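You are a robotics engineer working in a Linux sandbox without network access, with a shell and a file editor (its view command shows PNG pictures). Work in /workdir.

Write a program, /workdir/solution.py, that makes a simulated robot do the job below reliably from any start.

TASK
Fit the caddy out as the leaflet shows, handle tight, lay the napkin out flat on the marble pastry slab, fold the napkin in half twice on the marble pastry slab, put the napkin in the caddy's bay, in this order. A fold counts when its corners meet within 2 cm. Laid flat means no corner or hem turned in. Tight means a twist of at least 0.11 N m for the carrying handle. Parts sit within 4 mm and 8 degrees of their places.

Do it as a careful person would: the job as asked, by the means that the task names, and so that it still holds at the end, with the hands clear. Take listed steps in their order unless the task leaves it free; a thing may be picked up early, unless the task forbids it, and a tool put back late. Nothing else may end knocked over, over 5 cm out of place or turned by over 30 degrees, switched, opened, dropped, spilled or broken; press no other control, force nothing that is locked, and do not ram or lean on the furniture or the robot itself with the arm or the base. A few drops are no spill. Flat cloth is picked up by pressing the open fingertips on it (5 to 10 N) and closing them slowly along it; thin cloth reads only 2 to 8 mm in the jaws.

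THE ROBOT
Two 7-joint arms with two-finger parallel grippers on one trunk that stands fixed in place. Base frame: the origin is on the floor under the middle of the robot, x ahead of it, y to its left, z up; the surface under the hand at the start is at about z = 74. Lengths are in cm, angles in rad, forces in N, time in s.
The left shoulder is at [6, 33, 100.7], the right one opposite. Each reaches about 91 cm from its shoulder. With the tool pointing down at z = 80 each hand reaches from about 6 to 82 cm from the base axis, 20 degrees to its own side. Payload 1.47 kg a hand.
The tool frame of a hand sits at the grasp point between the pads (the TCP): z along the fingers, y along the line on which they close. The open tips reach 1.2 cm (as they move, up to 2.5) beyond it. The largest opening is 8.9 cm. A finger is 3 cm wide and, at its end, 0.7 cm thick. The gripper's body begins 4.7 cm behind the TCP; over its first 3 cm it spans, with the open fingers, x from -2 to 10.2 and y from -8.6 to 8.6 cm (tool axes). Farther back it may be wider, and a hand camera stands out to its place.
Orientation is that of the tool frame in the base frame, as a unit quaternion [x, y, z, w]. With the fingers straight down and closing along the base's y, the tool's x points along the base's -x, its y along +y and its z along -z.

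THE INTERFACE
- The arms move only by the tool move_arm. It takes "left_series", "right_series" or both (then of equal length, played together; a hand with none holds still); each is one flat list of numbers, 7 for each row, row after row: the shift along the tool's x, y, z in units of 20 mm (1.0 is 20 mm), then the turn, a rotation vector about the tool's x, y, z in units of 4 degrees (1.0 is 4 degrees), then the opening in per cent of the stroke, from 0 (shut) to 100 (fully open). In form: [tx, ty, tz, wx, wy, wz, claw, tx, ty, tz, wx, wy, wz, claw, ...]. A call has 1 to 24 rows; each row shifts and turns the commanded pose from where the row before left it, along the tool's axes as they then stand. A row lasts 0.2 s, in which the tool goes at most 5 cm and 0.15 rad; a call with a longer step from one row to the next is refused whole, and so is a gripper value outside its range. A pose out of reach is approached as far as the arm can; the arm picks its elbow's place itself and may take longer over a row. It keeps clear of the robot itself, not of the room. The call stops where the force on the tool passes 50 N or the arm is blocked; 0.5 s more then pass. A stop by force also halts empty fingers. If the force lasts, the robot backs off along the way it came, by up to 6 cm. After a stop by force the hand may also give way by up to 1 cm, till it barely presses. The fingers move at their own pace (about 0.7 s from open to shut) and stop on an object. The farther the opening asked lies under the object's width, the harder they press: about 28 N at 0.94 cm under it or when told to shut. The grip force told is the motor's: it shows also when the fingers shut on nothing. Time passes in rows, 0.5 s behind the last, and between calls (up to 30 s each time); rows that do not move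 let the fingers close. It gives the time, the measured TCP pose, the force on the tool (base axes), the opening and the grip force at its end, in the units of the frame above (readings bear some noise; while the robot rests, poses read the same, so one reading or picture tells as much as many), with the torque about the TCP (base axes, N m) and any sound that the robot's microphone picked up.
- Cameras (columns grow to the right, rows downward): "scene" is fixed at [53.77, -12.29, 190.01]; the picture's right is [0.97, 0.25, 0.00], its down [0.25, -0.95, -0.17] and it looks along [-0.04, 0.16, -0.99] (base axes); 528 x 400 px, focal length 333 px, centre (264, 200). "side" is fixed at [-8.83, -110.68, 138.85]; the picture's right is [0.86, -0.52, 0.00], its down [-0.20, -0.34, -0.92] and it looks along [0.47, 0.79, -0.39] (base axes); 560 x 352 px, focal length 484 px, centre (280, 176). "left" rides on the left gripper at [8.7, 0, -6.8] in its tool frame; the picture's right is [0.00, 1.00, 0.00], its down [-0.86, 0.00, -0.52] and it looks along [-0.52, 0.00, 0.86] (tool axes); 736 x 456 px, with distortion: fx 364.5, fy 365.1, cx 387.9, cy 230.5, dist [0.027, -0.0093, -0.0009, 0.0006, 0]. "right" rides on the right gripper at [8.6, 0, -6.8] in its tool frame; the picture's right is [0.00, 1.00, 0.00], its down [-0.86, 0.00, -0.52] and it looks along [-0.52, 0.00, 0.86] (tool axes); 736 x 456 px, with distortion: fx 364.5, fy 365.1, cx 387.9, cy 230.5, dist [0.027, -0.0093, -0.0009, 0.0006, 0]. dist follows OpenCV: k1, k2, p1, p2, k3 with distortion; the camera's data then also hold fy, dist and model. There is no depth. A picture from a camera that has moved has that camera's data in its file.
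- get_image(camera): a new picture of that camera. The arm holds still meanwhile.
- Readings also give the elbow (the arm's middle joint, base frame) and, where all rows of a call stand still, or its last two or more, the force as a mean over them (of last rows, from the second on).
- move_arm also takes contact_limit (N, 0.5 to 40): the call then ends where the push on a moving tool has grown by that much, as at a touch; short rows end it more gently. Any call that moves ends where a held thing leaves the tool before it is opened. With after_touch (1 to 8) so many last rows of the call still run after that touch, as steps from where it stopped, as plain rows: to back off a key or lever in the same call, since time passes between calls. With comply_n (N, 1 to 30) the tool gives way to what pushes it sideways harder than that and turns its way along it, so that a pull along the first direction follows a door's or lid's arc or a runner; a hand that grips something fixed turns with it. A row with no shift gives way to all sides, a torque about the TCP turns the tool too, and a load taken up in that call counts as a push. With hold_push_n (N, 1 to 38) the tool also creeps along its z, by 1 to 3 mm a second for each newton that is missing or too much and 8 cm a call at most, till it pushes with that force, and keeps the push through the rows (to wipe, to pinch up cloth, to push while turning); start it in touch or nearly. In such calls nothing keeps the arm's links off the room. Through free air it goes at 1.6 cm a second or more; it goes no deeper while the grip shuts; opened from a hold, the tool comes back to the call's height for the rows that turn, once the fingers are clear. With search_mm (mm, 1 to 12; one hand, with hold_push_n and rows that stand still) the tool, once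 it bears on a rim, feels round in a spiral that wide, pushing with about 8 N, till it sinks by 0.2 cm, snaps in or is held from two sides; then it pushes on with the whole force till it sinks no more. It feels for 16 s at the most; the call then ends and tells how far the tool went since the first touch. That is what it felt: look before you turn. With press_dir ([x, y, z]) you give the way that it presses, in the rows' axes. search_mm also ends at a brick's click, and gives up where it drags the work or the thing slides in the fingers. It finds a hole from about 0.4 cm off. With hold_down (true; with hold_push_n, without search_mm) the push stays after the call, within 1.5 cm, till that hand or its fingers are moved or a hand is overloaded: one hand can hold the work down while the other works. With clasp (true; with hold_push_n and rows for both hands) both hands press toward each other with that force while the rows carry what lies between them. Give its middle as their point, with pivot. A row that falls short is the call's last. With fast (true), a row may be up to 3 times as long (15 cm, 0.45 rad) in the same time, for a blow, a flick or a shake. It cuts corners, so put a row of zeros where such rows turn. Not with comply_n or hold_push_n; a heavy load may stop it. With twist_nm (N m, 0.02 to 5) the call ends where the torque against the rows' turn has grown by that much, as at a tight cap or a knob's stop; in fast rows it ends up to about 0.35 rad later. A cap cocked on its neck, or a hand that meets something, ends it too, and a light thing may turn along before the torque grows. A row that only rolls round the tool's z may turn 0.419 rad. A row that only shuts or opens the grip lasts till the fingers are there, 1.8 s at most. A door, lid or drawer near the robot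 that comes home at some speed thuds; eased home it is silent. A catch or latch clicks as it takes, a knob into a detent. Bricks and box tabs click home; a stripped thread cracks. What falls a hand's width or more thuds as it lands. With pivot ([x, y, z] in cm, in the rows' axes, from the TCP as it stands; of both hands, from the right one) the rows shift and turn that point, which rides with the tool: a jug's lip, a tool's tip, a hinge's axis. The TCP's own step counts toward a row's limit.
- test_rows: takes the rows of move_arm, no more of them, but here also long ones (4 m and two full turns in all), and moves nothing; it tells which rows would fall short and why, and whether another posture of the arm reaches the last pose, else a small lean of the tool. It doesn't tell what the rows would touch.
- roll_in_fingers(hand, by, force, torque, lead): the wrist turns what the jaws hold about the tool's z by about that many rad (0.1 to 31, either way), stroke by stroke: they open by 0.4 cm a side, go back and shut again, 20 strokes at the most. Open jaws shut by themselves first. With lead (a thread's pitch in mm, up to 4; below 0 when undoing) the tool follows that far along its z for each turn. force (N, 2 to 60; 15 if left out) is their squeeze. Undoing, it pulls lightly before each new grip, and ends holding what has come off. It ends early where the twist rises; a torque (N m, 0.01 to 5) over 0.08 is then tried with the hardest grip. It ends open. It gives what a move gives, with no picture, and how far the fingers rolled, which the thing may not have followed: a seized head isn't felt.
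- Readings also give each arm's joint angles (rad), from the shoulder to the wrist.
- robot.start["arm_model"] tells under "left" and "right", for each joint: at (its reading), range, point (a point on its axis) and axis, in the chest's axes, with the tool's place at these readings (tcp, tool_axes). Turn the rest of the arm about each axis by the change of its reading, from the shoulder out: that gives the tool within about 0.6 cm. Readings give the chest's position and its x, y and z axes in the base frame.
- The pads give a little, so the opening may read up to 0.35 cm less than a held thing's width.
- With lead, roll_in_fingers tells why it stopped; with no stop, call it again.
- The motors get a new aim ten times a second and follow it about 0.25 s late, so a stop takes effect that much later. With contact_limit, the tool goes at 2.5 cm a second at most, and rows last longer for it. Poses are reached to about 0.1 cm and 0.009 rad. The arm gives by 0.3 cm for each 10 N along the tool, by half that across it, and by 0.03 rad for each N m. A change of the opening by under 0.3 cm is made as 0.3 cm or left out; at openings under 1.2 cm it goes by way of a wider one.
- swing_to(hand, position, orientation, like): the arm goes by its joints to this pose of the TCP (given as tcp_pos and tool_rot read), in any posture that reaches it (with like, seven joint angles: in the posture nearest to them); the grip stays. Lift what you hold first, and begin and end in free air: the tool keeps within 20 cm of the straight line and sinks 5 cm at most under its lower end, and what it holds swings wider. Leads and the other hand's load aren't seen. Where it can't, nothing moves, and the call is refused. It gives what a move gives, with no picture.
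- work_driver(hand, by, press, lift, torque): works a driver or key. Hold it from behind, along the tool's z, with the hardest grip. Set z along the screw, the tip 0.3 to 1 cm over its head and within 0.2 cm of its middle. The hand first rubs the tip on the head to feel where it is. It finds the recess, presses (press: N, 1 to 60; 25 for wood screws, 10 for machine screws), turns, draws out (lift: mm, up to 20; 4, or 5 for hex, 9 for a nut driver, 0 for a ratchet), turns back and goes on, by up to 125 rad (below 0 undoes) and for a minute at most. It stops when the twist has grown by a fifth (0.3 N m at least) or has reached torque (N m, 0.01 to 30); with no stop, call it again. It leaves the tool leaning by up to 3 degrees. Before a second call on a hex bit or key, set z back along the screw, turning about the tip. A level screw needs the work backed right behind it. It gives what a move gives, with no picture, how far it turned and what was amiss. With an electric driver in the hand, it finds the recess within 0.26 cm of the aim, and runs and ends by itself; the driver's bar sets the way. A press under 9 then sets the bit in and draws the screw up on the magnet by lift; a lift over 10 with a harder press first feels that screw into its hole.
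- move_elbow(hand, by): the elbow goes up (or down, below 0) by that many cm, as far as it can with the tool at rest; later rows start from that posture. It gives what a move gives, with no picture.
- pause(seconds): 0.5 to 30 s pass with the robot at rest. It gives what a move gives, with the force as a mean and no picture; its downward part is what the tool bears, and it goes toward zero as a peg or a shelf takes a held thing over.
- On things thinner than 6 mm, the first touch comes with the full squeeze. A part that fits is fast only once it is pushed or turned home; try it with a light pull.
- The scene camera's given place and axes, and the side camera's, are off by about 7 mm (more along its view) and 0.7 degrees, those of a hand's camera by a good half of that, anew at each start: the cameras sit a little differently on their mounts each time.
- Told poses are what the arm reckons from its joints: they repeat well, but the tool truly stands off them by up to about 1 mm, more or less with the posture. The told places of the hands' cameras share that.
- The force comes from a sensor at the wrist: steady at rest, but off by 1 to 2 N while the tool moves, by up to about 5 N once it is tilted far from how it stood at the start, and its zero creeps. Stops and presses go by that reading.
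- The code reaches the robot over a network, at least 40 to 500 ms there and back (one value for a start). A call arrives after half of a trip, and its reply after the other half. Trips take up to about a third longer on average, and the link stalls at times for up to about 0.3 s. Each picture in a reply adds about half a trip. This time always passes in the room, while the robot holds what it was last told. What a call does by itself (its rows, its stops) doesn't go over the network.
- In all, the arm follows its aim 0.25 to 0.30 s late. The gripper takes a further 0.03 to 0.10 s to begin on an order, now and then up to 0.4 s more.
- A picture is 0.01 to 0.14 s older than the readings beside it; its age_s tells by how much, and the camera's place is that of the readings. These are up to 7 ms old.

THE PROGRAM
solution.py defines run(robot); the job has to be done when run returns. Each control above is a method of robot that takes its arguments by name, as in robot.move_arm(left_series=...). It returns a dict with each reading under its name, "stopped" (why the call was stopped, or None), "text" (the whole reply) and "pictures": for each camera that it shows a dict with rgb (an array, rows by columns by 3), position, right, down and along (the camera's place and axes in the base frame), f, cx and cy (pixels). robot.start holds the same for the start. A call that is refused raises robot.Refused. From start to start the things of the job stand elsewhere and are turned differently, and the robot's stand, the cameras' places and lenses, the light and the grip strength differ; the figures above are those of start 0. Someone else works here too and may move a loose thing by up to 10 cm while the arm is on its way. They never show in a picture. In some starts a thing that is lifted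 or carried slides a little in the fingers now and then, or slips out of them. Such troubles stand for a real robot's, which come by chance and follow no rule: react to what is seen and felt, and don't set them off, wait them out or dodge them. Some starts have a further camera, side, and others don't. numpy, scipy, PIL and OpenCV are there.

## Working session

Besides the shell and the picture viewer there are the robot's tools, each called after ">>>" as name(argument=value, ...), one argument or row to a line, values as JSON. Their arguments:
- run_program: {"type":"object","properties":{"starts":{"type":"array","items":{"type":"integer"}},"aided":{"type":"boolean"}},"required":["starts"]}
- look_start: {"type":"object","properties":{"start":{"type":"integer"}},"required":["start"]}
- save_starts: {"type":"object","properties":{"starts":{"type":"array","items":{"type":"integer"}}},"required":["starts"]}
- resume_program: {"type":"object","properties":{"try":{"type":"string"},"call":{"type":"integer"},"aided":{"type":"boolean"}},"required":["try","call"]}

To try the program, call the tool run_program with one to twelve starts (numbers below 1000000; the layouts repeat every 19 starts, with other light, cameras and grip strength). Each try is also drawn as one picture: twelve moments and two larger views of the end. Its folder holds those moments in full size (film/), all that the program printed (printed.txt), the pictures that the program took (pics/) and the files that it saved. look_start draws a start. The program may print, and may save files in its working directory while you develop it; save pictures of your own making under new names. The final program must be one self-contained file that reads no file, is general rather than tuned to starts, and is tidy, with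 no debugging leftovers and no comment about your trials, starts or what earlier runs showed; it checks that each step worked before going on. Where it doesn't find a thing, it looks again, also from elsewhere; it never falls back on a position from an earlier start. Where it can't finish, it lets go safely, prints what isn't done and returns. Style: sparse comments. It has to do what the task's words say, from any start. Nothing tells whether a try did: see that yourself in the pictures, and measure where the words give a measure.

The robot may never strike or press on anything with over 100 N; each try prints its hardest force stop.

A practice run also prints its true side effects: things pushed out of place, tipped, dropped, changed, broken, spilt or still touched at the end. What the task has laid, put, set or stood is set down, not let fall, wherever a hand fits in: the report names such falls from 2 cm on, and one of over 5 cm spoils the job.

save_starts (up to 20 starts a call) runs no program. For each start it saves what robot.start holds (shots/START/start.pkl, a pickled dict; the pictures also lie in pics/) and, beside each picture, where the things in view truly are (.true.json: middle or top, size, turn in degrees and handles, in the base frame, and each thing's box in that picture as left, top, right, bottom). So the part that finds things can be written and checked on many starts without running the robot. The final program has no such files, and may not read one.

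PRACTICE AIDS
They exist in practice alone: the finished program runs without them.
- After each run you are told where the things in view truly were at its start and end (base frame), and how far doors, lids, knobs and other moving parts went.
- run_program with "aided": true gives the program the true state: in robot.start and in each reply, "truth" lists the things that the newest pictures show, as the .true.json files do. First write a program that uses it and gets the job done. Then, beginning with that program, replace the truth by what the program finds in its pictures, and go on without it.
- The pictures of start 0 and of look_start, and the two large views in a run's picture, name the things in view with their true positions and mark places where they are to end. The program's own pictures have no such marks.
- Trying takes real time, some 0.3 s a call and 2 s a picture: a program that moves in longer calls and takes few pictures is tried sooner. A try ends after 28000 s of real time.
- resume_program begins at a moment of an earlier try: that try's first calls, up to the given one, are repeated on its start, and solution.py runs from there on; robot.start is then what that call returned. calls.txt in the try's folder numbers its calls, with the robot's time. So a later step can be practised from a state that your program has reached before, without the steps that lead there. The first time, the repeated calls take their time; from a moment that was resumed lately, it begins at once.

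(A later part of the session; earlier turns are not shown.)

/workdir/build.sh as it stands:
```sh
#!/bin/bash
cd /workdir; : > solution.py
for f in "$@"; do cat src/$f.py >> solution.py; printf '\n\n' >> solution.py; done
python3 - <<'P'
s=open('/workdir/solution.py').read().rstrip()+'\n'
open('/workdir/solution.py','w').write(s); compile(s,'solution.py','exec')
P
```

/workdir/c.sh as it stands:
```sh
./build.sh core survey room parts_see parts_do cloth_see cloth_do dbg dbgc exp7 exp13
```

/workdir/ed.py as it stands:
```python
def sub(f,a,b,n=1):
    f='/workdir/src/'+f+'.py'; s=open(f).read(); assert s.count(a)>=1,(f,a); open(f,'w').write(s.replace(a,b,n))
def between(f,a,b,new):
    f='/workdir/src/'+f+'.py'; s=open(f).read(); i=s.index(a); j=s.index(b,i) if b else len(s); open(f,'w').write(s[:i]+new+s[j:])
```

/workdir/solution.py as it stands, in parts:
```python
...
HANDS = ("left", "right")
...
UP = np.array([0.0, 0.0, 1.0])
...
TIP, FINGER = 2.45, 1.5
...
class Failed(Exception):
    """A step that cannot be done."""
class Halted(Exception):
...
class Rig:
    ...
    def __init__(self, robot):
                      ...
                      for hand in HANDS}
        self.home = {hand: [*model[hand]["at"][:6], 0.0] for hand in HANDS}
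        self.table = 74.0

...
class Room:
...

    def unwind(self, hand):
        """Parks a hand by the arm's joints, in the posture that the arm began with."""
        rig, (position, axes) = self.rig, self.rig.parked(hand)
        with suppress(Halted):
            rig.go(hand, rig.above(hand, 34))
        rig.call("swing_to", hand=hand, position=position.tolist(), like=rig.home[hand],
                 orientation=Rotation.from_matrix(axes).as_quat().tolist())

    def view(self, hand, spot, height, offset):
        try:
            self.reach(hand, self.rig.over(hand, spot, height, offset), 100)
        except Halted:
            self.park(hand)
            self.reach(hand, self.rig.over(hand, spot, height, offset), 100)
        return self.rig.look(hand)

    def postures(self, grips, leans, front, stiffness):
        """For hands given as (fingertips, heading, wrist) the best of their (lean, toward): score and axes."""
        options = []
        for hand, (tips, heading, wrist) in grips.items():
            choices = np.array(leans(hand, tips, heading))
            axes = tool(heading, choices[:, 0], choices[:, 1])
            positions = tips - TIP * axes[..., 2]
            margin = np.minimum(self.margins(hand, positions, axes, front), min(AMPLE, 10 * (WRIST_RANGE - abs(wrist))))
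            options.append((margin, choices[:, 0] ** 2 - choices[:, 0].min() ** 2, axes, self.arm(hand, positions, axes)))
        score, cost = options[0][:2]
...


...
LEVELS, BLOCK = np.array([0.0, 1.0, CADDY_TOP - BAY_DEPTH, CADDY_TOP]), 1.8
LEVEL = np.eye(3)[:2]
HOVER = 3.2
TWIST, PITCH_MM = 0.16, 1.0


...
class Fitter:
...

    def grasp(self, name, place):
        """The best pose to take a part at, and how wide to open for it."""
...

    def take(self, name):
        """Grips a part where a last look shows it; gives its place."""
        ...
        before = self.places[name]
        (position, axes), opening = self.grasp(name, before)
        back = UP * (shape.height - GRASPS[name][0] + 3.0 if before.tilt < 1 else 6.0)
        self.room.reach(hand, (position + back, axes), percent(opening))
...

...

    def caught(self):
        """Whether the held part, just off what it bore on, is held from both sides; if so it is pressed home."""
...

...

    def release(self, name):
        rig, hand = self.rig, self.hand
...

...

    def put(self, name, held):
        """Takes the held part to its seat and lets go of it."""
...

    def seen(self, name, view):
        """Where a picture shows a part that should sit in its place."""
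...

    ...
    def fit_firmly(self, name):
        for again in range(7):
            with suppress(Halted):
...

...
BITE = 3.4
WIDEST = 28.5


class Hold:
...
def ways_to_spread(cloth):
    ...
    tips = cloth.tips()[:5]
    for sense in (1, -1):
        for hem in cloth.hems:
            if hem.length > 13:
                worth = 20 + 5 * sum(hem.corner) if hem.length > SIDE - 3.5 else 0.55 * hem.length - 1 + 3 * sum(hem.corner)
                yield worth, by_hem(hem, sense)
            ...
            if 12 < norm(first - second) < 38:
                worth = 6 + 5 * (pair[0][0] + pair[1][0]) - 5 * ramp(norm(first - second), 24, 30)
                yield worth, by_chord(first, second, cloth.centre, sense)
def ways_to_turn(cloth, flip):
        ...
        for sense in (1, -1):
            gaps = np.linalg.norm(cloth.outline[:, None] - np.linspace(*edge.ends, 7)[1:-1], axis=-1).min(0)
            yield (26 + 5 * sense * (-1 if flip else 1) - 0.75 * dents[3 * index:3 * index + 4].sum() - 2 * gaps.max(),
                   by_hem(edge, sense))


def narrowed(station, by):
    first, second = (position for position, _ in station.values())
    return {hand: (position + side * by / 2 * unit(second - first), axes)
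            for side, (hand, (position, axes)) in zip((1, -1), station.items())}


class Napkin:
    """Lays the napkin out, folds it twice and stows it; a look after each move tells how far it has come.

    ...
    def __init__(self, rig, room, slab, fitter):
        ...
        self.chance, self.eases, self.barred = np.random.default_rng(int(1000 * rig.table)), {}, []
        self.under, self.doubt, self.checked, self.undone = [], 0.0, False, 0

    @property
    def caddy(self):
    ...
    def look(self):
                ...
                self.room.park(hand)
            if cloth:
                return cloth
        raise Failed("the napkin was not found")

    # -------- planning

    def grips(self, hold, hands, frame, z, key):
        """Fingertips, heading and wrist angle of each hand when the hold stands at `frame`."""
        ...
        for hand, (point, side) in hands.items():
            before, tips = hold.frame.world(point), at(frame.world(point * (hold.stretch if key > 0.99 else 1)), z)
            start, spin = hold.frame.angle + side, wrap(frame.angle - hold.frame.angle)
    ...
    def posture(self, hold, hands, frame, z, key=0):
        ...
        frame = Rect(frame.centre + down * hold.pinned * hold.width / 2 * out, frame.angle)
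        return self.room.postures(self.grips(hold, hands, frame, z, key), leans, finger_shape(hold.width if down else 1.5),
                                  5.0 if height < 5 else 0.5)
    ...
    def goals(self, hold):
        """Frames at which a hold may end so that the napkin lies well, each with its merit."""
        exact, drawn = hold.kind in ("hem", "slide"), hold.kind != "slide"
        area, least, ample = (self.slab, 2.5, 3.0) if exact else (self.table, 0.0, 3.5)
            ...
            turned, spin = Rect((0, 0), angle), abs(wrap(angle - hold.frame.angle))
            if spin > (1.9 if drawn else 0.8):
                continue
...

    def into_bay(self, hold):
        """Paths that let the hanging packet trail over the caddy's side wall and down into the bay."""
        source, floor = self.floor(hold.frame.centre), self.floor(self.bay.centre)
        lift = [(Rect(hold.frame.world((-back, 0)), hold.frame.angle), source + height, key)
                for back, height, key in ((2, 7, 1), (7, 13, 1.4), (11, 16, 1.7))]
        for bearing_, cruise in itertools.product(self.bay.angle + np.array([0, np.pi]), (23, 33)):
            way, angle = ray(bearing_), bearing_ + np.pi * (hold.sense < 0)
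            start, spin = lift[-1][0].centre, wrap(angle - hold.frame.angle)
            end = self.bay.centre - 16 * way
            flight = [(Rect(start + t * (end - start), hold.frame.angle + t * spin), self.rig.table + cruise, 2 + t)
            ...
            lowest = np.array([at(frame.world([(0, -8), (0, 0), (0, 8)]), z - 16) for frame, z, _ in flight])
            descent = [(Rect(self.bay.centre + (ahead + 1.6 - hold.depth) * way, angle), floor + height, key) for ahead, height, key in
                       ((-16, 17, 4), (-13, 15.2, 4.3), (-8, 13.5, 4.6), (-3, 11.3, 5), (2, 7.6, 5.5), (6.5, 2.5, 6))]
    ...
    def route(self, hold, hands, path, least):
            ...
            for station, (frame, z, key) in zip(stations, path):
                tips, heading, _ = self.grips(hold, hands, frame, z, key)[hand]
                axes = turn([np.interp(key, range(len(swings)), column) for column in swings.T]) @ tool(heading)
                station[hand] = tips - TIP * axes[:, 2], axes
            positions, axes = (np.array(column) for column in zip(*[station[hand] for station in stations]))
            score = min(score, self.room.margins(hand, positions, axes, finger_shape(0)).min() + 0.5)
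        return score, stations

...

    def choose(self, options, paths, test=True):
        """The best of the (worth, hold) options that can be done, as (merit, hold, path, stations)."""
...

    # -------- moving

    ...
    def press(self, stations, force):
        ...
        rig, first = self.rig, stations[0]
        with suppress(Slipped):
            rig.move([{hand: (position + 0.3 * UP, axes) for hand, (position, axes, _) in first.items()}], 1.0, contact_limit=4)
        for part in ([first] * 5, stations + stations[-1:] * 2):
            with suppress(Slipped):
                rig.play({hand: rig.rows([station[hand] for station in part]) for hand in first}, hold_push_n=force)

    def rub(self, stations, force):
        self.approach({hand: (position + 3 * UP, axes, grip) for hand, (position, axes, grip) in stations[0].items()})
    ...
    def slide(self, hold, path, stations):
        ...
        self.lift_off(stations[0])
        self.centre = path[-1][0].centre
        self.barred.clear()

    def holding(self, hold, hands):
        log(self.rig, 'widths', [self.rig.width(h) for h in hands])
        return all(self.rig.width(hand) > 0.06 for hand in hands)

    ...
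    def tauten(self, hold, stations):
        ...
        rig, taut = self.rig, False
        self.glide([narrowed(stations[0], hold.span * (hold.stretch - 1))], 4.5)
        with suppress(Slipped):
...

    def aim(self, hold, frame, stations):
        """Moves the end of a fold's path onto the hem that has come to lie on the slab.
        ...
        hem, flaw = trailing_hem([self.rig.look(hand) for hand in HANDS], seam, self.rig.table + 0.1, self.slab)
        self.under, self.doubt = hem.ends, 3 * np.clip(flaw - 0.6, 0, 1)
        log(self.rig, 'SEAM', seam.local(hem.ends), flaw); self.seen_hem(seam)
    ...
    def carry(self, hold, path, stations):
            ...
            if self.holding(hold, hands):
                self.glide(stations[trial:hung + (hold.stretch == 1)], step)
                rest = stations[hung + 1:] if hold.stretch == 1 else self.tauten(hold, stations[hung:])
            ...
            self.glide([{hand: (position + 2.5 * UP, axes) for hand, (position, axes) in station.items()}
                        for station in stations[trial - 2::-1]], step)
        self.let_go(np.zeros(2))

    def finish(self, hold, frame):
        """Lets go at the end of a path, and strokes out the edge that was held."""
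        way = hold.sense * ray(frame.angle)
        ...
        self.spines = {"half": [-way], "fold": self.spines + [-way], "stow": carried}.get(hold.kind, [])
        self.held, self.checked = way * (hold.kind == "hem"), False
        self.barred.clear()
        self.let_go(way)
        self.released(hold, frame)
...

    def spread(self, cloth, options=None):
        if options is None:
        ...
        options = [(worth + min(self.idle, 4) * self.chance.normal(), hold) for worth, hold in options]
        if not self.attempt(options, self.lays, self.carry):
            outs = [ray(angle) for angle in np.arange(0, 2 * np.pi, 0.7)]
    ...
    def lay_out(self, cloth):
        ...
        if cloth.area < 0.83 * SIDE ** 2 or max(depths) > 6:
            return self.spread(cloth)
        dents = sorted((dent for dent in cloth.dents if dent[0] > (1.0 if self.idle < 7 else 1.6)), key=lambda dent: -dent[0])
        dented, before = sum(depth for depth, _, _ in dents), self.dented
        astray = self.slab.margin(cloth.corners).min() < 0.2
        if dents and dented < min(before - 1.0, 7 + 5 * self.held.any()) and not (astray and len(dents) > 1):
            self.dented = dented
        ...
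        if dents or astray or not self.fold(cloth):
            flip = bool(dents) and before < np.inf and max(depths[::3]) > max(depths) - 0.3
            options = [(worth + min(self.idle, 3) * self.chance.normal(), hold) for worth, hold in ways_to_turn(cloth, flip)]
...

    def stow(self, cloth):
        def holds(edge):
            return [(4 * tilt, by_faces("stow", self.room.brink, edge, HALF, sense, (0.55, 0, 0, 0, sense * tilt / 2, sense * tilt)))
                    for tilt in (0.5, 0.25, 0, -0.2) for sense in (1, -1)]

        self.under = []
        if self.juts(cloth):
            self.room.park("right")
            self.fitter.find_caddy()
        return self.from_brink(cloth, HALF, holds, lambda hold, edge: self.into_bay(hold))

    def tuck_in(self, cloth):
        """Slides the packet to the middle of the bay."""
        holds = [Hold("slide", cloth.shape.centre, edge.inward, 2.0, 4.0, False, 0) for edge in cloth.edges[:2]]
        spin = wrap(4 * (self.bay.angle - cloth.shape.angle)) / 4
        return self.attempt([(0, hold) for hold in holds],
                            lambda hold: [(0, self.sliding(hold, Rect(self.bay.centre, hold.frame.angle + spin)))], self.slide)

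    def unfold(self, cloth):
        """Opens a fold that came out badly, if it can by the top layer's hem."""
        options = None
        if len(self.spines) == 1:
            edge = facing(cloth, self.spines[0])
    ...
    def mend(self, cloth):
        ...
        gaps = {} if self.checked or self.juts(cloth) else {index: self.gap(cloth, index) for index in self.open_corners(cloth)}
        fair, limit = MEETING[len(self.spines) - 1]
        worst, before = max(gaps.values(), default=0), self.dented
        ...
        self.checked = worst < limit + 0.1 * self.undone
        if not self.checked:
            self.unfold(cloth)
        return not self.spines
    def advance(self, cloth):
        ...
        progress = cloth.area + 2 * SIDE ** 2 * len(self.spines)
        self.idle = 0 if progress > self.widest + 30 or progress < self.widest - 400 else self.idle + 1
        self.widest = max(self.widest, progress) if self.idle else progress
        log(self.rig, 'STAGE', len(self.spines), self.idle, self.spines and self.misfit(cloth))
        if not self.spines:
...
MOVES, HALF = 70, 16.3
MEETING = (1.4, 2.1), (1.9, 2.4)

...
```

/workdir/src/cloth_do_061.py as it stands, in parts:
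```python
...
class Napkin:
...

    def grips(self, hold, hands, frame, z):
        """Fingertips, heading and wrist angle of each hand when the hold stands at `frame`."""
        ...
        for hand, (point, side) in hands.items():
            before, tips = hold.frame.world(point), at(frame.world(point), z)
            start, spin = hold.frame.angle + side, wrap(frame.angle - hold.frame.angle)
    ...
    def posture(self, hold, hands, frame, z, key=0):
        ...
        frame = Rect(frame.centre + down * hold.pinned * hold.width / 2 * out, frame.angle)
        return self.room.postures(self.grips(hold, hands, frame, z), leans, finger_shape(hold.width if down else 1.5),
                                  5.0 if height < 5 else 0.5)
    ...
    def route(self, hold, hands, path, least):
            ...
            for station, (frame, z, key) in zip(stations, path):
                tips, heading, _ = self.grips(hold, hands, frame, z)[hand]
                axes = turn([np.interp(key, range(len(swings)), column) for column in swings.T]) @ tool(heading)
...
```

```bash
cd /workdir; python3 sm.py 062
```

```text
60:  #10=26 tip+ #11=49 part+ #12=55 hem+ s2 #13=100d0.6 half+ F0.58 s2 #17=51 S1 G0.6/0.5 G0.0/0.2 slide+ #19=48 S1 fold- #21=25 S2 G1.0/0.7 slide+ #22=25 S2 stow+ #25=26 S2 G1.2/0.1
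63:  #10=26 chord+[T15>16]! #11=34 chord-[T22>27] #12=61 hem- s2 #13=97d1.7 s1 #14=97d0.6 half+ F0.48 s2 #18=50 S1 G0.1/0.6 G1.6/1.1 slide+ #20=50 S1 slide+ #22=49 S1 fold- #24=26 S2 G2.2/1.2 slide+ #25=26 S2 stow- #28=26 S2 G0.8/0.3
65:  #10=31 tip- #11=36 part+ #12=89d7.6 hem+ s2 #13=98d0.8 half+ F0.25 s2 #17=52 S1 G0.6/0.8 G0.5/0.6 slide+ #19=52 S1 fold- #21=26 S2 G1.4/0.6 slide+ #22=26 S2 stow- #25=26 S2 G1.5/0.3
66:  #10=27 tip+ #11=55 chord+ HALT #13=26 tip- #14=34 tip-x0 #15=34 tip+ #16=36 chord+[T17>19] #17=34 tip- #18=35 chord-[T23>26] #20=35 tip+ #21=37 tip+x2 #23=21 tip- #24=31 chord+x0 #25=34 tip+x0 #26=34
67:  #10=27 tip+ #11=43 part- #12=94d4.4 hem+ s2 #13=94d3.9 s1 s1 s1 #14=97d1.5 s1 #15=96d1.4 hem- s2 #16=99d1.9 s1 #17=98d0.8 half+ F0.6 s2 #21=50 S1 G1.4/0.5 G2.4/0.9 slide+ #23=51 S1 fold- #25=27 S2 G2.6/1.0 slide+ #26=27 S2 stow+ #29=26 S2 G1.2/0.3
69:  #10=26 tip+ #11=50 part+ #12=61 chord+[T25>27] #13=87d3.5 hem+x0 #14=87d3.1 hem+ s2 #15=97d0.6 half+ F1.08 s2 #19=51 S1 G0.3/2.4 G0.4/1.9 s1 s1 #20=52 S1 G0.6/2.7 G0.5/2.1 hem+U s2 #21=87d4.7 part+ #22=89d3.3 hem+ s2 #23=95d1.7 s1 s1 #24=97d1.0 s1 s1 #25=97d1.1 hem- s2 #26=99d0.6 half+ F0.68 s2 #30=53 S1 G0.7/0.6 G0.6/1.1 slide+ #32=51 S1 fold- #34=24 S2 G1.7/0.9 slide+ #35=26 S2 stow- #38=26 S2 G1.1/0.5
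70:  #10=28 tip- #11=37 chord+[F24>28] #12=55 part+ #13=95d2.2 s1 s1 s1 #14=97d2.3 s1 s1 #15=87d3.9 hem+x1 #16=75 tip- #17=36 part- #18=85d5.0 hem+ s2 #19=48 part- #20=75 part+ #21=99d1.9 s1 #22=99d0.9 half+ HALT #23=97d1.1 hem-!!! #24=49
71:  #10=28 chord+[T15>27] #12=37 chord-[T20>22] #13=36 chord-!! #14=36 part- #15=37 tip- #16=37 chord-[F21>28]! #17=44 chord-[T17>26] #18=84d5.0 hem+ s2 #19=87d3.4 hem+ s2 #20=87d3.4 hem+ s2 #22=89d3.2 hem+ s2 #23=87d3.4
72:  #10=27 tip- #11=37 part+ #12=52 part-!! #13=52 part-!! #14=52 part+ #15=49 tip- #16=38 tip+ #17=46 tip+ #18=45 part-!! #19=45 tip-x0 #20=45 part+ #21=53 chord+[T13>13]! #22=48 part- #23=53 tip- #24=41 tip+ #25=50 tip- #27=35 tip- #28=45
73:  #12=29 tip- #13=38 chord-[T16>23] #14=65 chord-[T22>25] #15=72 chord-x1 #17=64 chord+[T23>24] #18=65 tip+ #20=45 tip+ #21=50 chord+!! #22=50 tip-x0 #23=50 tip+ #24=38 chord+[T24>27] #26=52 chord-[T21>23] #27=86d3.3 hem+ s2 #28=98d0.6
74:  #10=28 chord+![T15>17] #11=32 chord-!! #12=32 chord+[F19>28] #13=34 chord-!! #14=34 tip- #15=41 part-!!!!!! #16=19 chord+!! #17=19 chord-[T15>19]! #18=37 tip- #19=44 part+x2 #20=59 chord+[T26>28] #21=78 hem-! s2 #22=96d1.8 s1! #23=97d1.3 hem- s2 #24=98d1.0
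75:  #10=29 tip- #11=32 chord+[T21>26] #12=87d3.3 hem+ s2 #13=98d0.6 half+ F0.37 s2 #17=50 S1 G0.6/0.9 G0.5/0.7 slide+ #19=50 S1 fold- #21=26 S2 G1.2/0.3 slide+ #22=24 S2 stow- #25=26 S2 G1.4/0.5
```

```bash
cd /workdir; cat > e63.py <<'EOF'
from ed import *
C='cloth_do'
sub(C,'''WIDEST = 28.5
''','''WIDEST = 28.5
ONE_LAYER = 0.145
''')
sub(C,'''worth = 20 + 5 * sum(hem.corner) if hem.length > SIDE - 3.5 else 0.55 * hem.length - 1 + 3 * sum(hem.corner)''',
'''worth = 23 + 5 * sum(hem.corner) if hem.length > SIDE - 3.5 else 0.55 * hem.length + 2 + 3 * sum(hem.corner)''')
sub(C,'worth = 6 + 5 * (pair[0][0]','worth = 9 + 5 * (pair[0][0]')
between(C,'        for sense in (1, -1):\n            gaps = np.linalg.norm(cloth.outline','class Napkin:','''        gaps = np.linalg.norm(cloth.outline[:, None] - np.linspace(*edge.ends, 7)[1:-1], axis=-1).min(0)
        flaws = 0.75 * dents[3 * index:3 * index + 4].sum() + 2 * gaps.max() + 2.5 * max(SIDE - edge.length - 0.5, 0)
        for sense in (1, -1):
            yield 26 + 5 * sense * (-1 if flip else 1) - flaws, by_hem(edge, sense)


def widened(station, by):
    first, second = (position for position, _ in station.values())
    return {hand: (position + side * by / 2 * unit(second - first), axes)
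            for side, (hand, (position, axes)) in zip((-1, 1), station.items())}


''')
sub(C,'''        self.under, self.doubt, self.checked, self.undone = [], 0.0, False, 0
''','''        self.under, self.doubt, self.checked, self.undone = [], 0.0, False, 0
        self.turned, self.worst, self.hangings = False, 0.0, 0
''')
sub(C,'''            if cloth:
                return cloth
''','''            if cloth:
                for hand in HANDS:
                    self.room.straighten(hand)
                return cloth
''')
sub(C,'def grips(self, hold, hands, frame, z, key):','def grips(self, hold, hands, frame, z):')
sub(C,'at(frame.world(point * (hold.stretch if key > 0.99 else 1)), z)','at(frame.world(point), z)')
sub(C,'self.grips(hold, hands, frame, z, key), leans','self.grips(hold, hands, frame, z), leans')
sub(C,'self.grips(hold, hands, frame, z, key)[hand]','self.grips(hold, hands, frame, z)[hand]')
sub(C,'''exact, drawn = hold.kind in ("hem", "slide"), hold.kind != "slide"''','''exact, drawn = hold.kind in ("hem", "slide"), hold.kind not in ("slide", "turn")''')
sub(C,'if spin > (1.9 if drawn else 0.8):','if spin > (0.8 if hold.kind == "slide" else 1.9):')
between(C,'    def into_bay(self, hold):','        lift = [','''    def trailing(self, hold, centre, bearings):
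        """Paths that hang the packet up and let it trail down at a place, in one of these directions."""
        source, floor = self.floor(hold.frame.centre), self.floor(centre)
''')
sub(C,'itertools.product(self.bay.angle + np.array([0, np.pi]), (23, 33))','itertools.product(bearings, (23, 33))')
sub(C,'end = self.bay.centre - 16 * way','end = centre - 16 * way')
sub(C,'Rect(self.bay.centre + (ahead + 1.6 - hold.depth) * way, angle)','Rect(centre + (ahead + 1.6 - hold.depth) * way, angle)')
sub(C,'''            positions, axes = (np.array(column) for column in zip(*[station[hand] for station in stations]))
            score = min(score, self.room.margins(hand, positions, axes, finger_shape(0)).min() + 0.5)
''','''        wide = [widened(station, WIDEST - hold.span) for station, point in zip(stations, path) if hold.stretch > 1 <= point[2]]
        for hand in hands:
            positions, axes = (np.array(column) for column in zip(*[station[hand] for station in stations + wide]))
            score = min(score, self.room.margins(hand, positions, axes, finger_shape(0)).min() + 0.5)
''')
between(C,'    def choose(self','    # -------- moving','''    def choose(self, options, paths):
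        """The best of the (worth, hold) options that can be done, as (merit, hold, path, stations)."""
        best = (-np.inf,)
        for worth, hold in sorted(options, key=lambda option: -option[0]):
            if worth + 3 * AMPLE + 2 < best[0] or any(hold.like(other) for other in self.barred):
                continue
            shares, refusals = self.shares(hold), 0
            ways = sorted(paths(hold) if shares[0][0] > 0 else [], key=lambda option: -option[0])
            for (merit, path), (bound, hands) in itertools.product(ways, shares):
                least = max((best[0] + 0.1 - worth - merit) / 2, 0)
                score, stations = self.route(hold, hands, path, least) if bound > least and refusals < 5 else (least, None)
                if score > least and self.doable(stations, hold.sense * ray(path[-1][0].angle)):
                    best = worth + merit + 2 * score, hold, path, stations
                elif score > least:
                    refusals += 1
        return best

''')
sub(C,'''        self.centre = path[-1][0].centre
        self.barred.clear()
''','''        self.centre, self.turned = path[-1][0].centre, hold.kind == "turn"
        self.barred.clear()
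''')
sub(C,'return all(self.rig.width(hand) > 0.06 for hand in hands)','return all(self.rig.width(hand) > ONE_LAYER for hand in hands)')
between(C,'        self.glide([narrowed(stations[0]','    def aim(','''        with suppress(Slipped):
            taut = rig.move([widened(stations[0], WIDEST - hold.span)], 1.0, contact_limit=2.5)
        gained = sum(norm(rig.pose(hand)[0] - position) for hand, (position, _) in stations[0].items())
        log(rig, 'TAUT', taut, hold.span, hold.span + gained, [rig.force(hand) for hand in HANDS], [rig.width(hand) for hand in HANDS])
        return [widened(station, gained - 0.8 * taut) for station in stations]

''')
sub(C,'3 * np.clip(flaw - 0.6, 0, 1)','3 * np.clip(flaw - 0.9, 0, 1)')
sub(C,'self.glide(stations[trial:hung + (hold.stretch == 1)], step)','self.glide(stations[trial:hung + 1], step)')
sub(C,'''                        for station in stations[trial - 2::-1]], step)
        self.let_go(np.zeros(2))
''','''                        for station in stations[trial - 2::-1]], step)
        self.let_go(np.zeros(2))
        if hold.kind in ("tip", "chord", "part"):
            self.barred.append(hold)
''')
sub(C,'''        self.held, self.checked = way * (hold.kind == "hem"), False
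''','''        self.held, self.checked = way * (hold.kind == "hem"), False
        self.hangings = (self.hangings + 1) * (hold.kind == "stow")
''')
between(C,'    def spread(self','        if not self.attempt(options, self.lays, self.carry):','''    def bring_round(self, cloth, options):
        """Turns the napkin on the table if the hands can hardly get at its best pair of places; tells whether it did."""
        def paths(hold):
            for merit, goal in self.goals(hold):
                path = self.sliding(hold, goal)
                swept = at([frame.world(hold.outline) for frame, _, _ in path], self.rig.table)
                if (max(self.ease(*goal.world(pair)) for pair, in hold.needs) > ease + 1
                        and self.room.distance(swept).min() > 0 and self.caddy.margin(swept).max() < -0.5):
                    yield merit, path

        top = max((worth for worth, _ in options), default=0)
        pairs = [hold.frame.world(hold.points) for worth, hold in options if hold.span and hold.sense > 0 and worth > top - 2]
        ease = max((self.ease(*pair) for pair in pairs), default=AMPLE)
        hull = cv2.approxPolyDP(cv2.convexHull(cloth.outline.astype(np.float32)), 0.7, True)[:, 0]
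        holds = [Hold("turn", cloth.centre, ray(angle), 3.5, 7.0, False, 0) for angle in (0.8, 2.4)]
        return ease < 1 and self.attempt(
            [(0, hold.spreading(hold.frame.local(hull), [[hold.frame.local(pair)] for pair in pairs])) for hold in holds
             if cloth.covers(hold.frame.world([(-4.5, 0), (4.5, 0)])).all()], paths, self.slide)

    def spread(self, cloth, options=None):
        turned, self.turned = self.turned, False
        if options is None:
            bounds = np.prod(cv2.minAreaRect(cloth.outline.astype(np.float32))[1])
            stuck = 0.88 * bounds < cloth.area < 0.6 * SIDE ** 2 and self.idle % 2 == 1 or self.idle % 4 == 3
            options = [option for option in ways_to_spread(cloth) if turned or not stuck or option[1].kind == "tip"]
            if not turned and self.bring_round(cloth, options):
                return
        options = [(worth + (not turned) * min(self.idle, 4) * self.chance.normal(), hold) for worth, hold in options]
''')
sub(C,'''            return self.spread(cloth)
        dents = sorted(''','''            return self.spread(cloth)
        self.turned = False
        dents = sorted(''')
sub(C,'7 + 5 * self.held.any())','7 + 5 * self.held.any() + 20 * bool(self.idle))')
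sub(C,'flip = bool(dents) and before < np.inf and max(depths[::3]) > max(depths) - 0.3','flip = bool(dents) and before < np.inf')
between(C,'    def stow(self','    def tuck_in','''    def stow(self, cloth):
        """Lays the packet in the bay; anew on the slab while its corners are uneven, since hanging evens them."""
        def holds(edge):
            return [(4 * tilt, by_faces("stow", self.room.brink, edge, HALF, sense, (0.55, 0, 0, 0, sense * tilt / 2, sense * tilt)))
                    for tilt in (0.5, 0.25, 0, -0.2) for sense in (1, -1)]

        def anew(hold, edge):
            brink = self.room.brink
            return self.trailing(hold, brink.world((-3.5 - HALF / 2, brink.local(hold.frame.centre)[1])), [brink.angle])

        def into_bay(hold, edge):
            return self.trailing(hold, self.bay.centre, self.bay.angle + np.array([0, np.pi]))

        self.under = []
        if self.hangings < 2 and self.worst > 0.5 + 0.7 * self.hangings and self.from_brink(cloth, HALF, holds, anew):
            return True
        if self.juts(cloth):
            self.room.park("right")
            self.fitter.find_caddy()
        return self.from_brink(cloth, HALF, holds, into_bay)

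''')
between(C,'        fair, limit = MEETING','        if not self.checked:\n            self.unfold','''        fair, limit = MEETING[len(self.spines) - 1 + bool(self.hangings)]
        worst, before = max(gaps.values(), default=0), self.dented
        self.dented, self.worst = min(worst, before), worst or self.worst
        if fair < worst < min(before - 0.3, 4) and any([self.smooth(*cloth.dents[3 * index][1:], 6.0, -0.2)
                                                        for index, gap in gaps.items() if gap > fair]):
            return True
        self.checked = worst < limit + 0.1 * self.undone
''')
sub(C,'''        self.idle = 0 if progress > self.widest + 30 or progress < self.widest - 400 else self.idle + 1
        self.widest = max(self.widest, progress) if self.idle else progress
''','''        if not self.turned:
            self.idle = 0 if progress > self.widest + 30 or progress < self.widest - 400 else self.idle + 1
            self.widest = max(self.widest, progress) if self.idle else progress
''')
sub(C,'MEETING = (1.4, 2.1), (1.9, 2.4)','MEETING = (1.4, 2.1), (1.9, 2.4), (1.5, 1.8)')

sub('core','''        self.home = {hand: [*model[hand]["at"][:6], 0.0] for hand in HANDS}
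''','''        self.yaw = {hand: np.sign(model[hand]["axis"][0][2]) for hand in HANDS}
''')
between('room','    def unwind(','    def view(','''    def unwind(self, hand):
        """Parks a hand by the arm's joints, with the elbow over the line from the shoulder to the hand."""
        rig, (position, axes) = self.rig, self.rig.parked(hand)
        with suppress(Halted):
            rig.go(hand, rig.above(hand, 44))
        log(rig, 'UNWIND', hand, np.round(rig.state[hand + "_joint angles"], 1))
        rig.call("swing_to", hand=hand, position=at(position, rig.table + 44).tolist(),
                 orientation=Rotation.from_matrix(axes).as_quat().tolist(),
                 like=[float(rig.yaw[hand] * rig.outward(hand, position)), -0.3, 0.0, 2.1, 0.0, 1.5, 0.0])
        log(rig, ' unwound', hand, np.round(rig.state[hand + "_joint angles"], 1))
        rig.go(hand, (position, axes))

    def straighten(self, hand):
        """Unwinds an arm whose elbow has wandered far to the side."""
        if abs(self.rig.state[hand + "_joint angles"][2]) > 1.2:
            self.park(hand)
            if abs(self.rig.state[hand + "_joint angles"][2]) > 1.0:
                with suppress(Halted):
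                    self.unwind(hand)

''')
sub('room','''            margin = np.minimum(self.margins(hand, positions, axes, front), min(AMPLE, 10 * (WRIST_RANGE - abs(wrist))))
''','''            most = min(AMPLE, 10 * (WRIST_RANGE - abs(wrist)), (norm((tips - self.rig.shoulder[hand])[:2]) - 19) / 2)
            margin = np.minimum(self.margins(hand, positions, axes, front), most)
''')

P='parts_do'
sub(P,'''LEVEL = np.eye(3)[:2]
''','''LEVEL = np.eye(3)[:2]
# How far the fingers may stand off a part's axis: to set it upright, and only to move it while it lies.
COCKS, CROSSWISE = (0, 0.2, -0.2, 0.35, -0.35, 0.55, 0.7, -0.55, -0.7), (1.57, -1.57, 1.25, -1.25, 1.9, -1.9)
''')
between(P,'    def grasp(self','    def take(','''    def grasp(self, name, place, cocks):
        """The best way to take a part, as (merit, room left, pose, opening)."""
        height, width = GRASPS[name]
        lowest = min(place.foot[2], place.along(SHAPES[name].height)[2]) - SHAPES[name].radius * math.sin(place.tilt)
        spins = bearing(place.axis) + np.radians(np.arange(0, 360, 10))
        turns, options = turn(swing(UP, place.axis)) @ turn(np.outer(spins, UP)), []
        for cock in cocks:
            frame, past = tool(0, cock).T, 0.25 * width * (abs(cock) > 1)
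            held = (tip_length(width) - past) * UP - frame @ UP * (height + FINGER * abs(math.sin(cock))), frame
            if past:
                cost = abs(math.cos(cock)) + 3 * ((turns @ frame[2])[:, 2] + 1)
            else:
                fits = self.setting(name, held, self.seat(name).foot, self.top)[1] > 0.3
                cost = abs(cock) * (2 + 6 * (name == "handle")) + 0.8 * (not fits)
            for gap in (1.8, 1.0):
                options.append((*self.best_pose(name, place.foot, turns, held, finger_shape(width + gap), lowest,
                                                cost + 0.5 * (gap < 1.5)), width + gap))
        return max(options, key=lambda option: option[0])

''')
sub(P,'''        (position, axes), opening = self.grasp(name, before)
''','''        ways = [self.grasp(name, before, COCKS)]
        if ways[0][1] < 0.1 and before.tilt > 1:
            ways.append(self.grasp(name, before, CROSSWISE))
        _, margin, (position, axes), opening = max(ways, key=lambda way: way[1])
        log(rig, ' grasp', margin, position, split(axes), opening, len(ways))
        if margin < -0.3:
            raise Failed(f"there is no room to take the {name}")
''')
between(P,'    def caught(','    def release(','''    def caught(self, free):
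        """Whether the held part, just off what it bore on, is held from both sides; if so it is pressed home."""
        rig, (position, axes) = self.rig, self.rig.pose(self.hand)
        position, side, pushes = position + 0.3 * UP, at(unit(axes[:2, 1]), 0), []
        for shift in (0.3, -0.3):
            rig.go(self.hand, (position + 0.5 * shift * side,), (position + shift * side,), (), (), ())
            pushes.append((rig.force(self.hand) - free) @ side)
        rig.go(self.hand, (position + 0.3 * (pushes[0] + pushes[1]) / (abs(pushes[0]) + abs(pushes[1]) + 2) * side,))
        log(rig, ' caught', pushes, free)
        if caught := min(-pushes[0], pushes[1]) > 1.2:
            self.press()
        return caught

    def lower(self, name, held, foot, pecks):
        """Lowers the held part upright until it bears, at one place after another.

        Gives None once it has sunk in, else how far over its seat it seems to bear.
        """
        rig, hand, heights = self.rig, self.hand, []
        axes, free = turn(swing(self.placed(held).axis, UP)) @ rig.pose(hand)[1], rig.force(hand)
        for shift in pecks:
            position = foot + shift - axes @ held[0]
            hover = position + (max([DEPTHS[name], *heights]) + 0.6) * UP
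            rig.go(hand, rig.above(hand, hover[2] - rig.table), (hover, axes), (), step=1.5)
            rig.go(hand, (position - 3.0 * UP, axes), step=0.2, contact_limit=3)
            log(rig, ' lowered', self.placed(held).foot - foot, rig.force(hand))
            if self.placed(held).foot[2] - foot[2] > 0.25:
                self.press()
                log(rig, ' pressed', self.placed(held).foot - foot, rig.force(hand))
            self.check_hold(name)
            heights.append(height := self.placed(held).foot[2] - foot[2])
            if abs(height) < 0.25 or height < np.median(heights) - SUNK[name]:
                return None
            if (len(heights) == 1 or abs(height - DEPTHS[name]) > 0.12) and self.caught(free):
                return None
        return np.median(heights)

''')
between(P,'    def put(self','    def seen(','''    def set_aside(self, name, held):
        """Sets a part down in the bay for another grip: upright, or lying so that its top is within reach."""
        rig, hand, shape, now = self.rig, self.hand, SHAPES[name], self.placed(held)
        spot = at(self.caddy.world(BAY_CENTRE), self.top - BAY_DEPTH)
        options = [] if abs(held[1][2, 2]) < 0.55 or name == "handle" else [self.setting(name, held, spot, spot[2])[::2]]
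        for angle in [] if options else np.radians(np.arange(0, 360, 20)):
            axis = at(ray(angle), 0)
            place = Place(spot + shape.radius * UP - shape.height / 2 * axis, axis)
            change = turn((angle - bearing(now.axis)) * UP) @ turn(swing(now.axis, at(unit(now.axis[:2]), 0)))
            merit, _, pose = self.best_pose(name, place.foot, (change @ rig.pose(hand)[1] @ held[1])[None], held,
                                            finger_shape(GRASPS[name][1] + 0.9), spot[2])
            options.append((merit + self.grasp(name, place, (0.7, -0.7))[0], pose))
        position, axes = max(options, key=lambda option: option[0])[1]
        log(rig, ' aside', [option[0] for option in options], position, split(axes))
        self.carry(name, held, (position + HOVER * UP, axes))
        rig.go(hand, (position - 1.5 * UP, axes), step=0.2, contact_limit=3)
        self.note(name, self.placed(held))
        self.load = None
        raise Halted(f"the {name} needs another grip")

    def put(self, name, taken):
        """Takes the held part into its seat. Where it bears too high or low, it has slid in the fingers."""
        rig, hand, held, axis = self.rig, self.hand, taken, taken[1][:, 2]
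        _, margin, pose = self.setting(name, held, self.seat(name).foot, self.top)
        log(rig, ' setting', margin, pose[0], split(pose[1]))
        if margin < 0.1 or abs(axis[2]) < 0.55:
            self.set_aside(name, held)
        for pecks in (PECKS[:1], PECKS[:8], PECKS):
            self.carry(name, held, (self.seat(name).along(DEPTHS[name] + HOVER) - pose[1] @ held[0], pose[1]))
            held = self.inspect(name, held)
            if (height := self.lower(name, held, self.seat(name).foot, pecks)) is None:
                self.note(name, self.placed(held))
                return self.shift_caddy(self.placed(held).foot - self.seat(name).foot)
            rig.go(hand, (rig.pose(hand)[0] + HOVER * UP,), step=1.5)
            if abs(height - DEPTHS[name]) > 0.12:
                held = taken[0] + ((held[0] - taken[0]) @ axis + DEPTHS[name] - height) * axis, taken[1]
        raise Halted(f"the {name} does not go in")

''')
sub(P,'for again in range(7):','for again in range(10):')
EOF
python3 e63.py && ./c.sh && grep -n "narrowed\|into_bay\|\.home" solution.py; for s in 22 57 72; do echo == $s; grep -n "studied\|HALTED\|grasp\|^\[[0-9/]*\] caddy\|caught\|seated" runs/060_start$s/log.txt | cut -c1-260 | tail -12; done
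```

```text
2458:        def into_bay(hold, edge):
2467:        return self.from_brink(cloth, HALF, holds, into_bay)
== 22
70:[259/459]  caught [-0.74, 0.36]
73:[268/478]  caught [0.29, 0.46]
76:[278/495]  caught [-0.61, 0.53]
79:[288/513]  caught [0.3, 0.41]
82:[298/530]  caught [-0.52, 0.38]
85:[308/544]  caught [0.15, 0.39]
88:[318/563]  caught [-0.83, 0.51]
91:[328/582]  caught [-0.38, 0.52]
92:   HALTED ('the handle does not go in',)
93:[345/608] caddy [0.84, 0.96] [[44.51, 7.45], 186.92] {'centre': [44.6, 7.5, 75.9], 'yaw': -173.0, 'tilt': 0, 'foot_top_z': [75.0, 76.8]}
94:[357/627] studied 20 handle [56.15, 39.18, 75.72] [0.89, -0.46, -0.05] 0.58 0.64 ERR [[-0.05, -0.04, -0.05], 93]
95:[357/627]  grasp -14.19 [64.22, 33.65, 76.25] [[1.02, 0.61, -0.0], -0.07] 4.4
== 57
9:[62/105]  grasp 2.49 [54.08, 42.54, 85.08] [[0.0, -0.0, 0.0], 0.0] 4.4
17:[92/157]  caught [-3.38, 1.05]
22:[182/316] seated 15 handle [-0.06, 0.03, -0.02] 0.0 0.86 0.75 ERR [[-0.02, 0.08, -0.02], 0] GOAL [[0.03, 0.06, 0.0], 0]
23:[182/316]  grasp 2.5 [47.11, 45.22, 79.55] [[0.0, -0.0, 0.0], -0.17] 5.2
31:[208/364] seated 18 salt shaker [0.02, -0.05, -0.06] 0.01 0.92 0.87 ERR [[-0.01, -0.01, -0.05], 0] GOAL [[-0.04, 0.04, 0.0], 0]
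32:[208/364]  grasp 2.4 [29.78, 26.77, 79.55] [[0.0, -0.0, 0.0], -0.7] 5.2
41:[235/412]  caught [-3.14, -0.11]
43:[242/426] seated 21 pepper shaker [0.4, 0.37, -0.08] 0.02 0.52 0.35 ERR [[2.53, -1.55, 0.32], 90] GOAL [[2.18, -1.89, 0.4], 90]
44:   HALTED ('the pepper shaker does not sit in its place',)
45:[252/443] caddy [0.83, 0.88] [[49.71, 17.09], 186.52] {'centre': [49.7, 17.3, 75.9], 'yaw': -173.0, 'tilt': 0, 'foot_top_z': [75.0, 76.8]}
46:[264/465] studied 26 pepper shaker [57.01, 6.93, 78.41] [-0.9, 0.44, -0.0] 0.77 0.73 ERR [[-0.06, -0.13, -0.1], 90]
47:[264/465]  grasp -0.42 [53.01, 10.0, 79.61] [[-0.86, -0.62, 0.0], -0.12] 4.4
== 72
70:[236/457]  caught [-0.45, -0.46]
73:[245/475]  caught [-0.3, -0.29]
76:[254/493]  caught [-0.58, -0.43]
79:[263/511]  caught [-0.49, -0.36]
82:[272/528]  caught [-0.55, -0.43]
85:[280/545]  caught [-0.51, -0.42]
88:[290/561]  caught [-0.59, -0.33]
91:[298/577]  caught [-0.43, -0.6]
93:   HALTED ('stopped in row 1 (left hand): the held thing left the tool; the commanded pose is now the measured one',)
94:[308/590] caddy [0.89, 0.97] [[53.63, 9.42], 93.66] {'centre': [53.6, 9.4, 75.9], 'yaw': 94.0, 'tilt': 0, 'foot_top_z': [75.0, 76.8]}
95:[319/607] studied 20 handle [42.83, 7.79, 76.92] [0.68, -0.73, -0.0] 0.59 0.54 ERR [[-0.07, -0.09, -0.4], 94]
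96:[319/607]  grasp -11.9 [48.82, 0.17, 78.27] [[0.92, 0.34, -0.0], -0.57] 4.4
```

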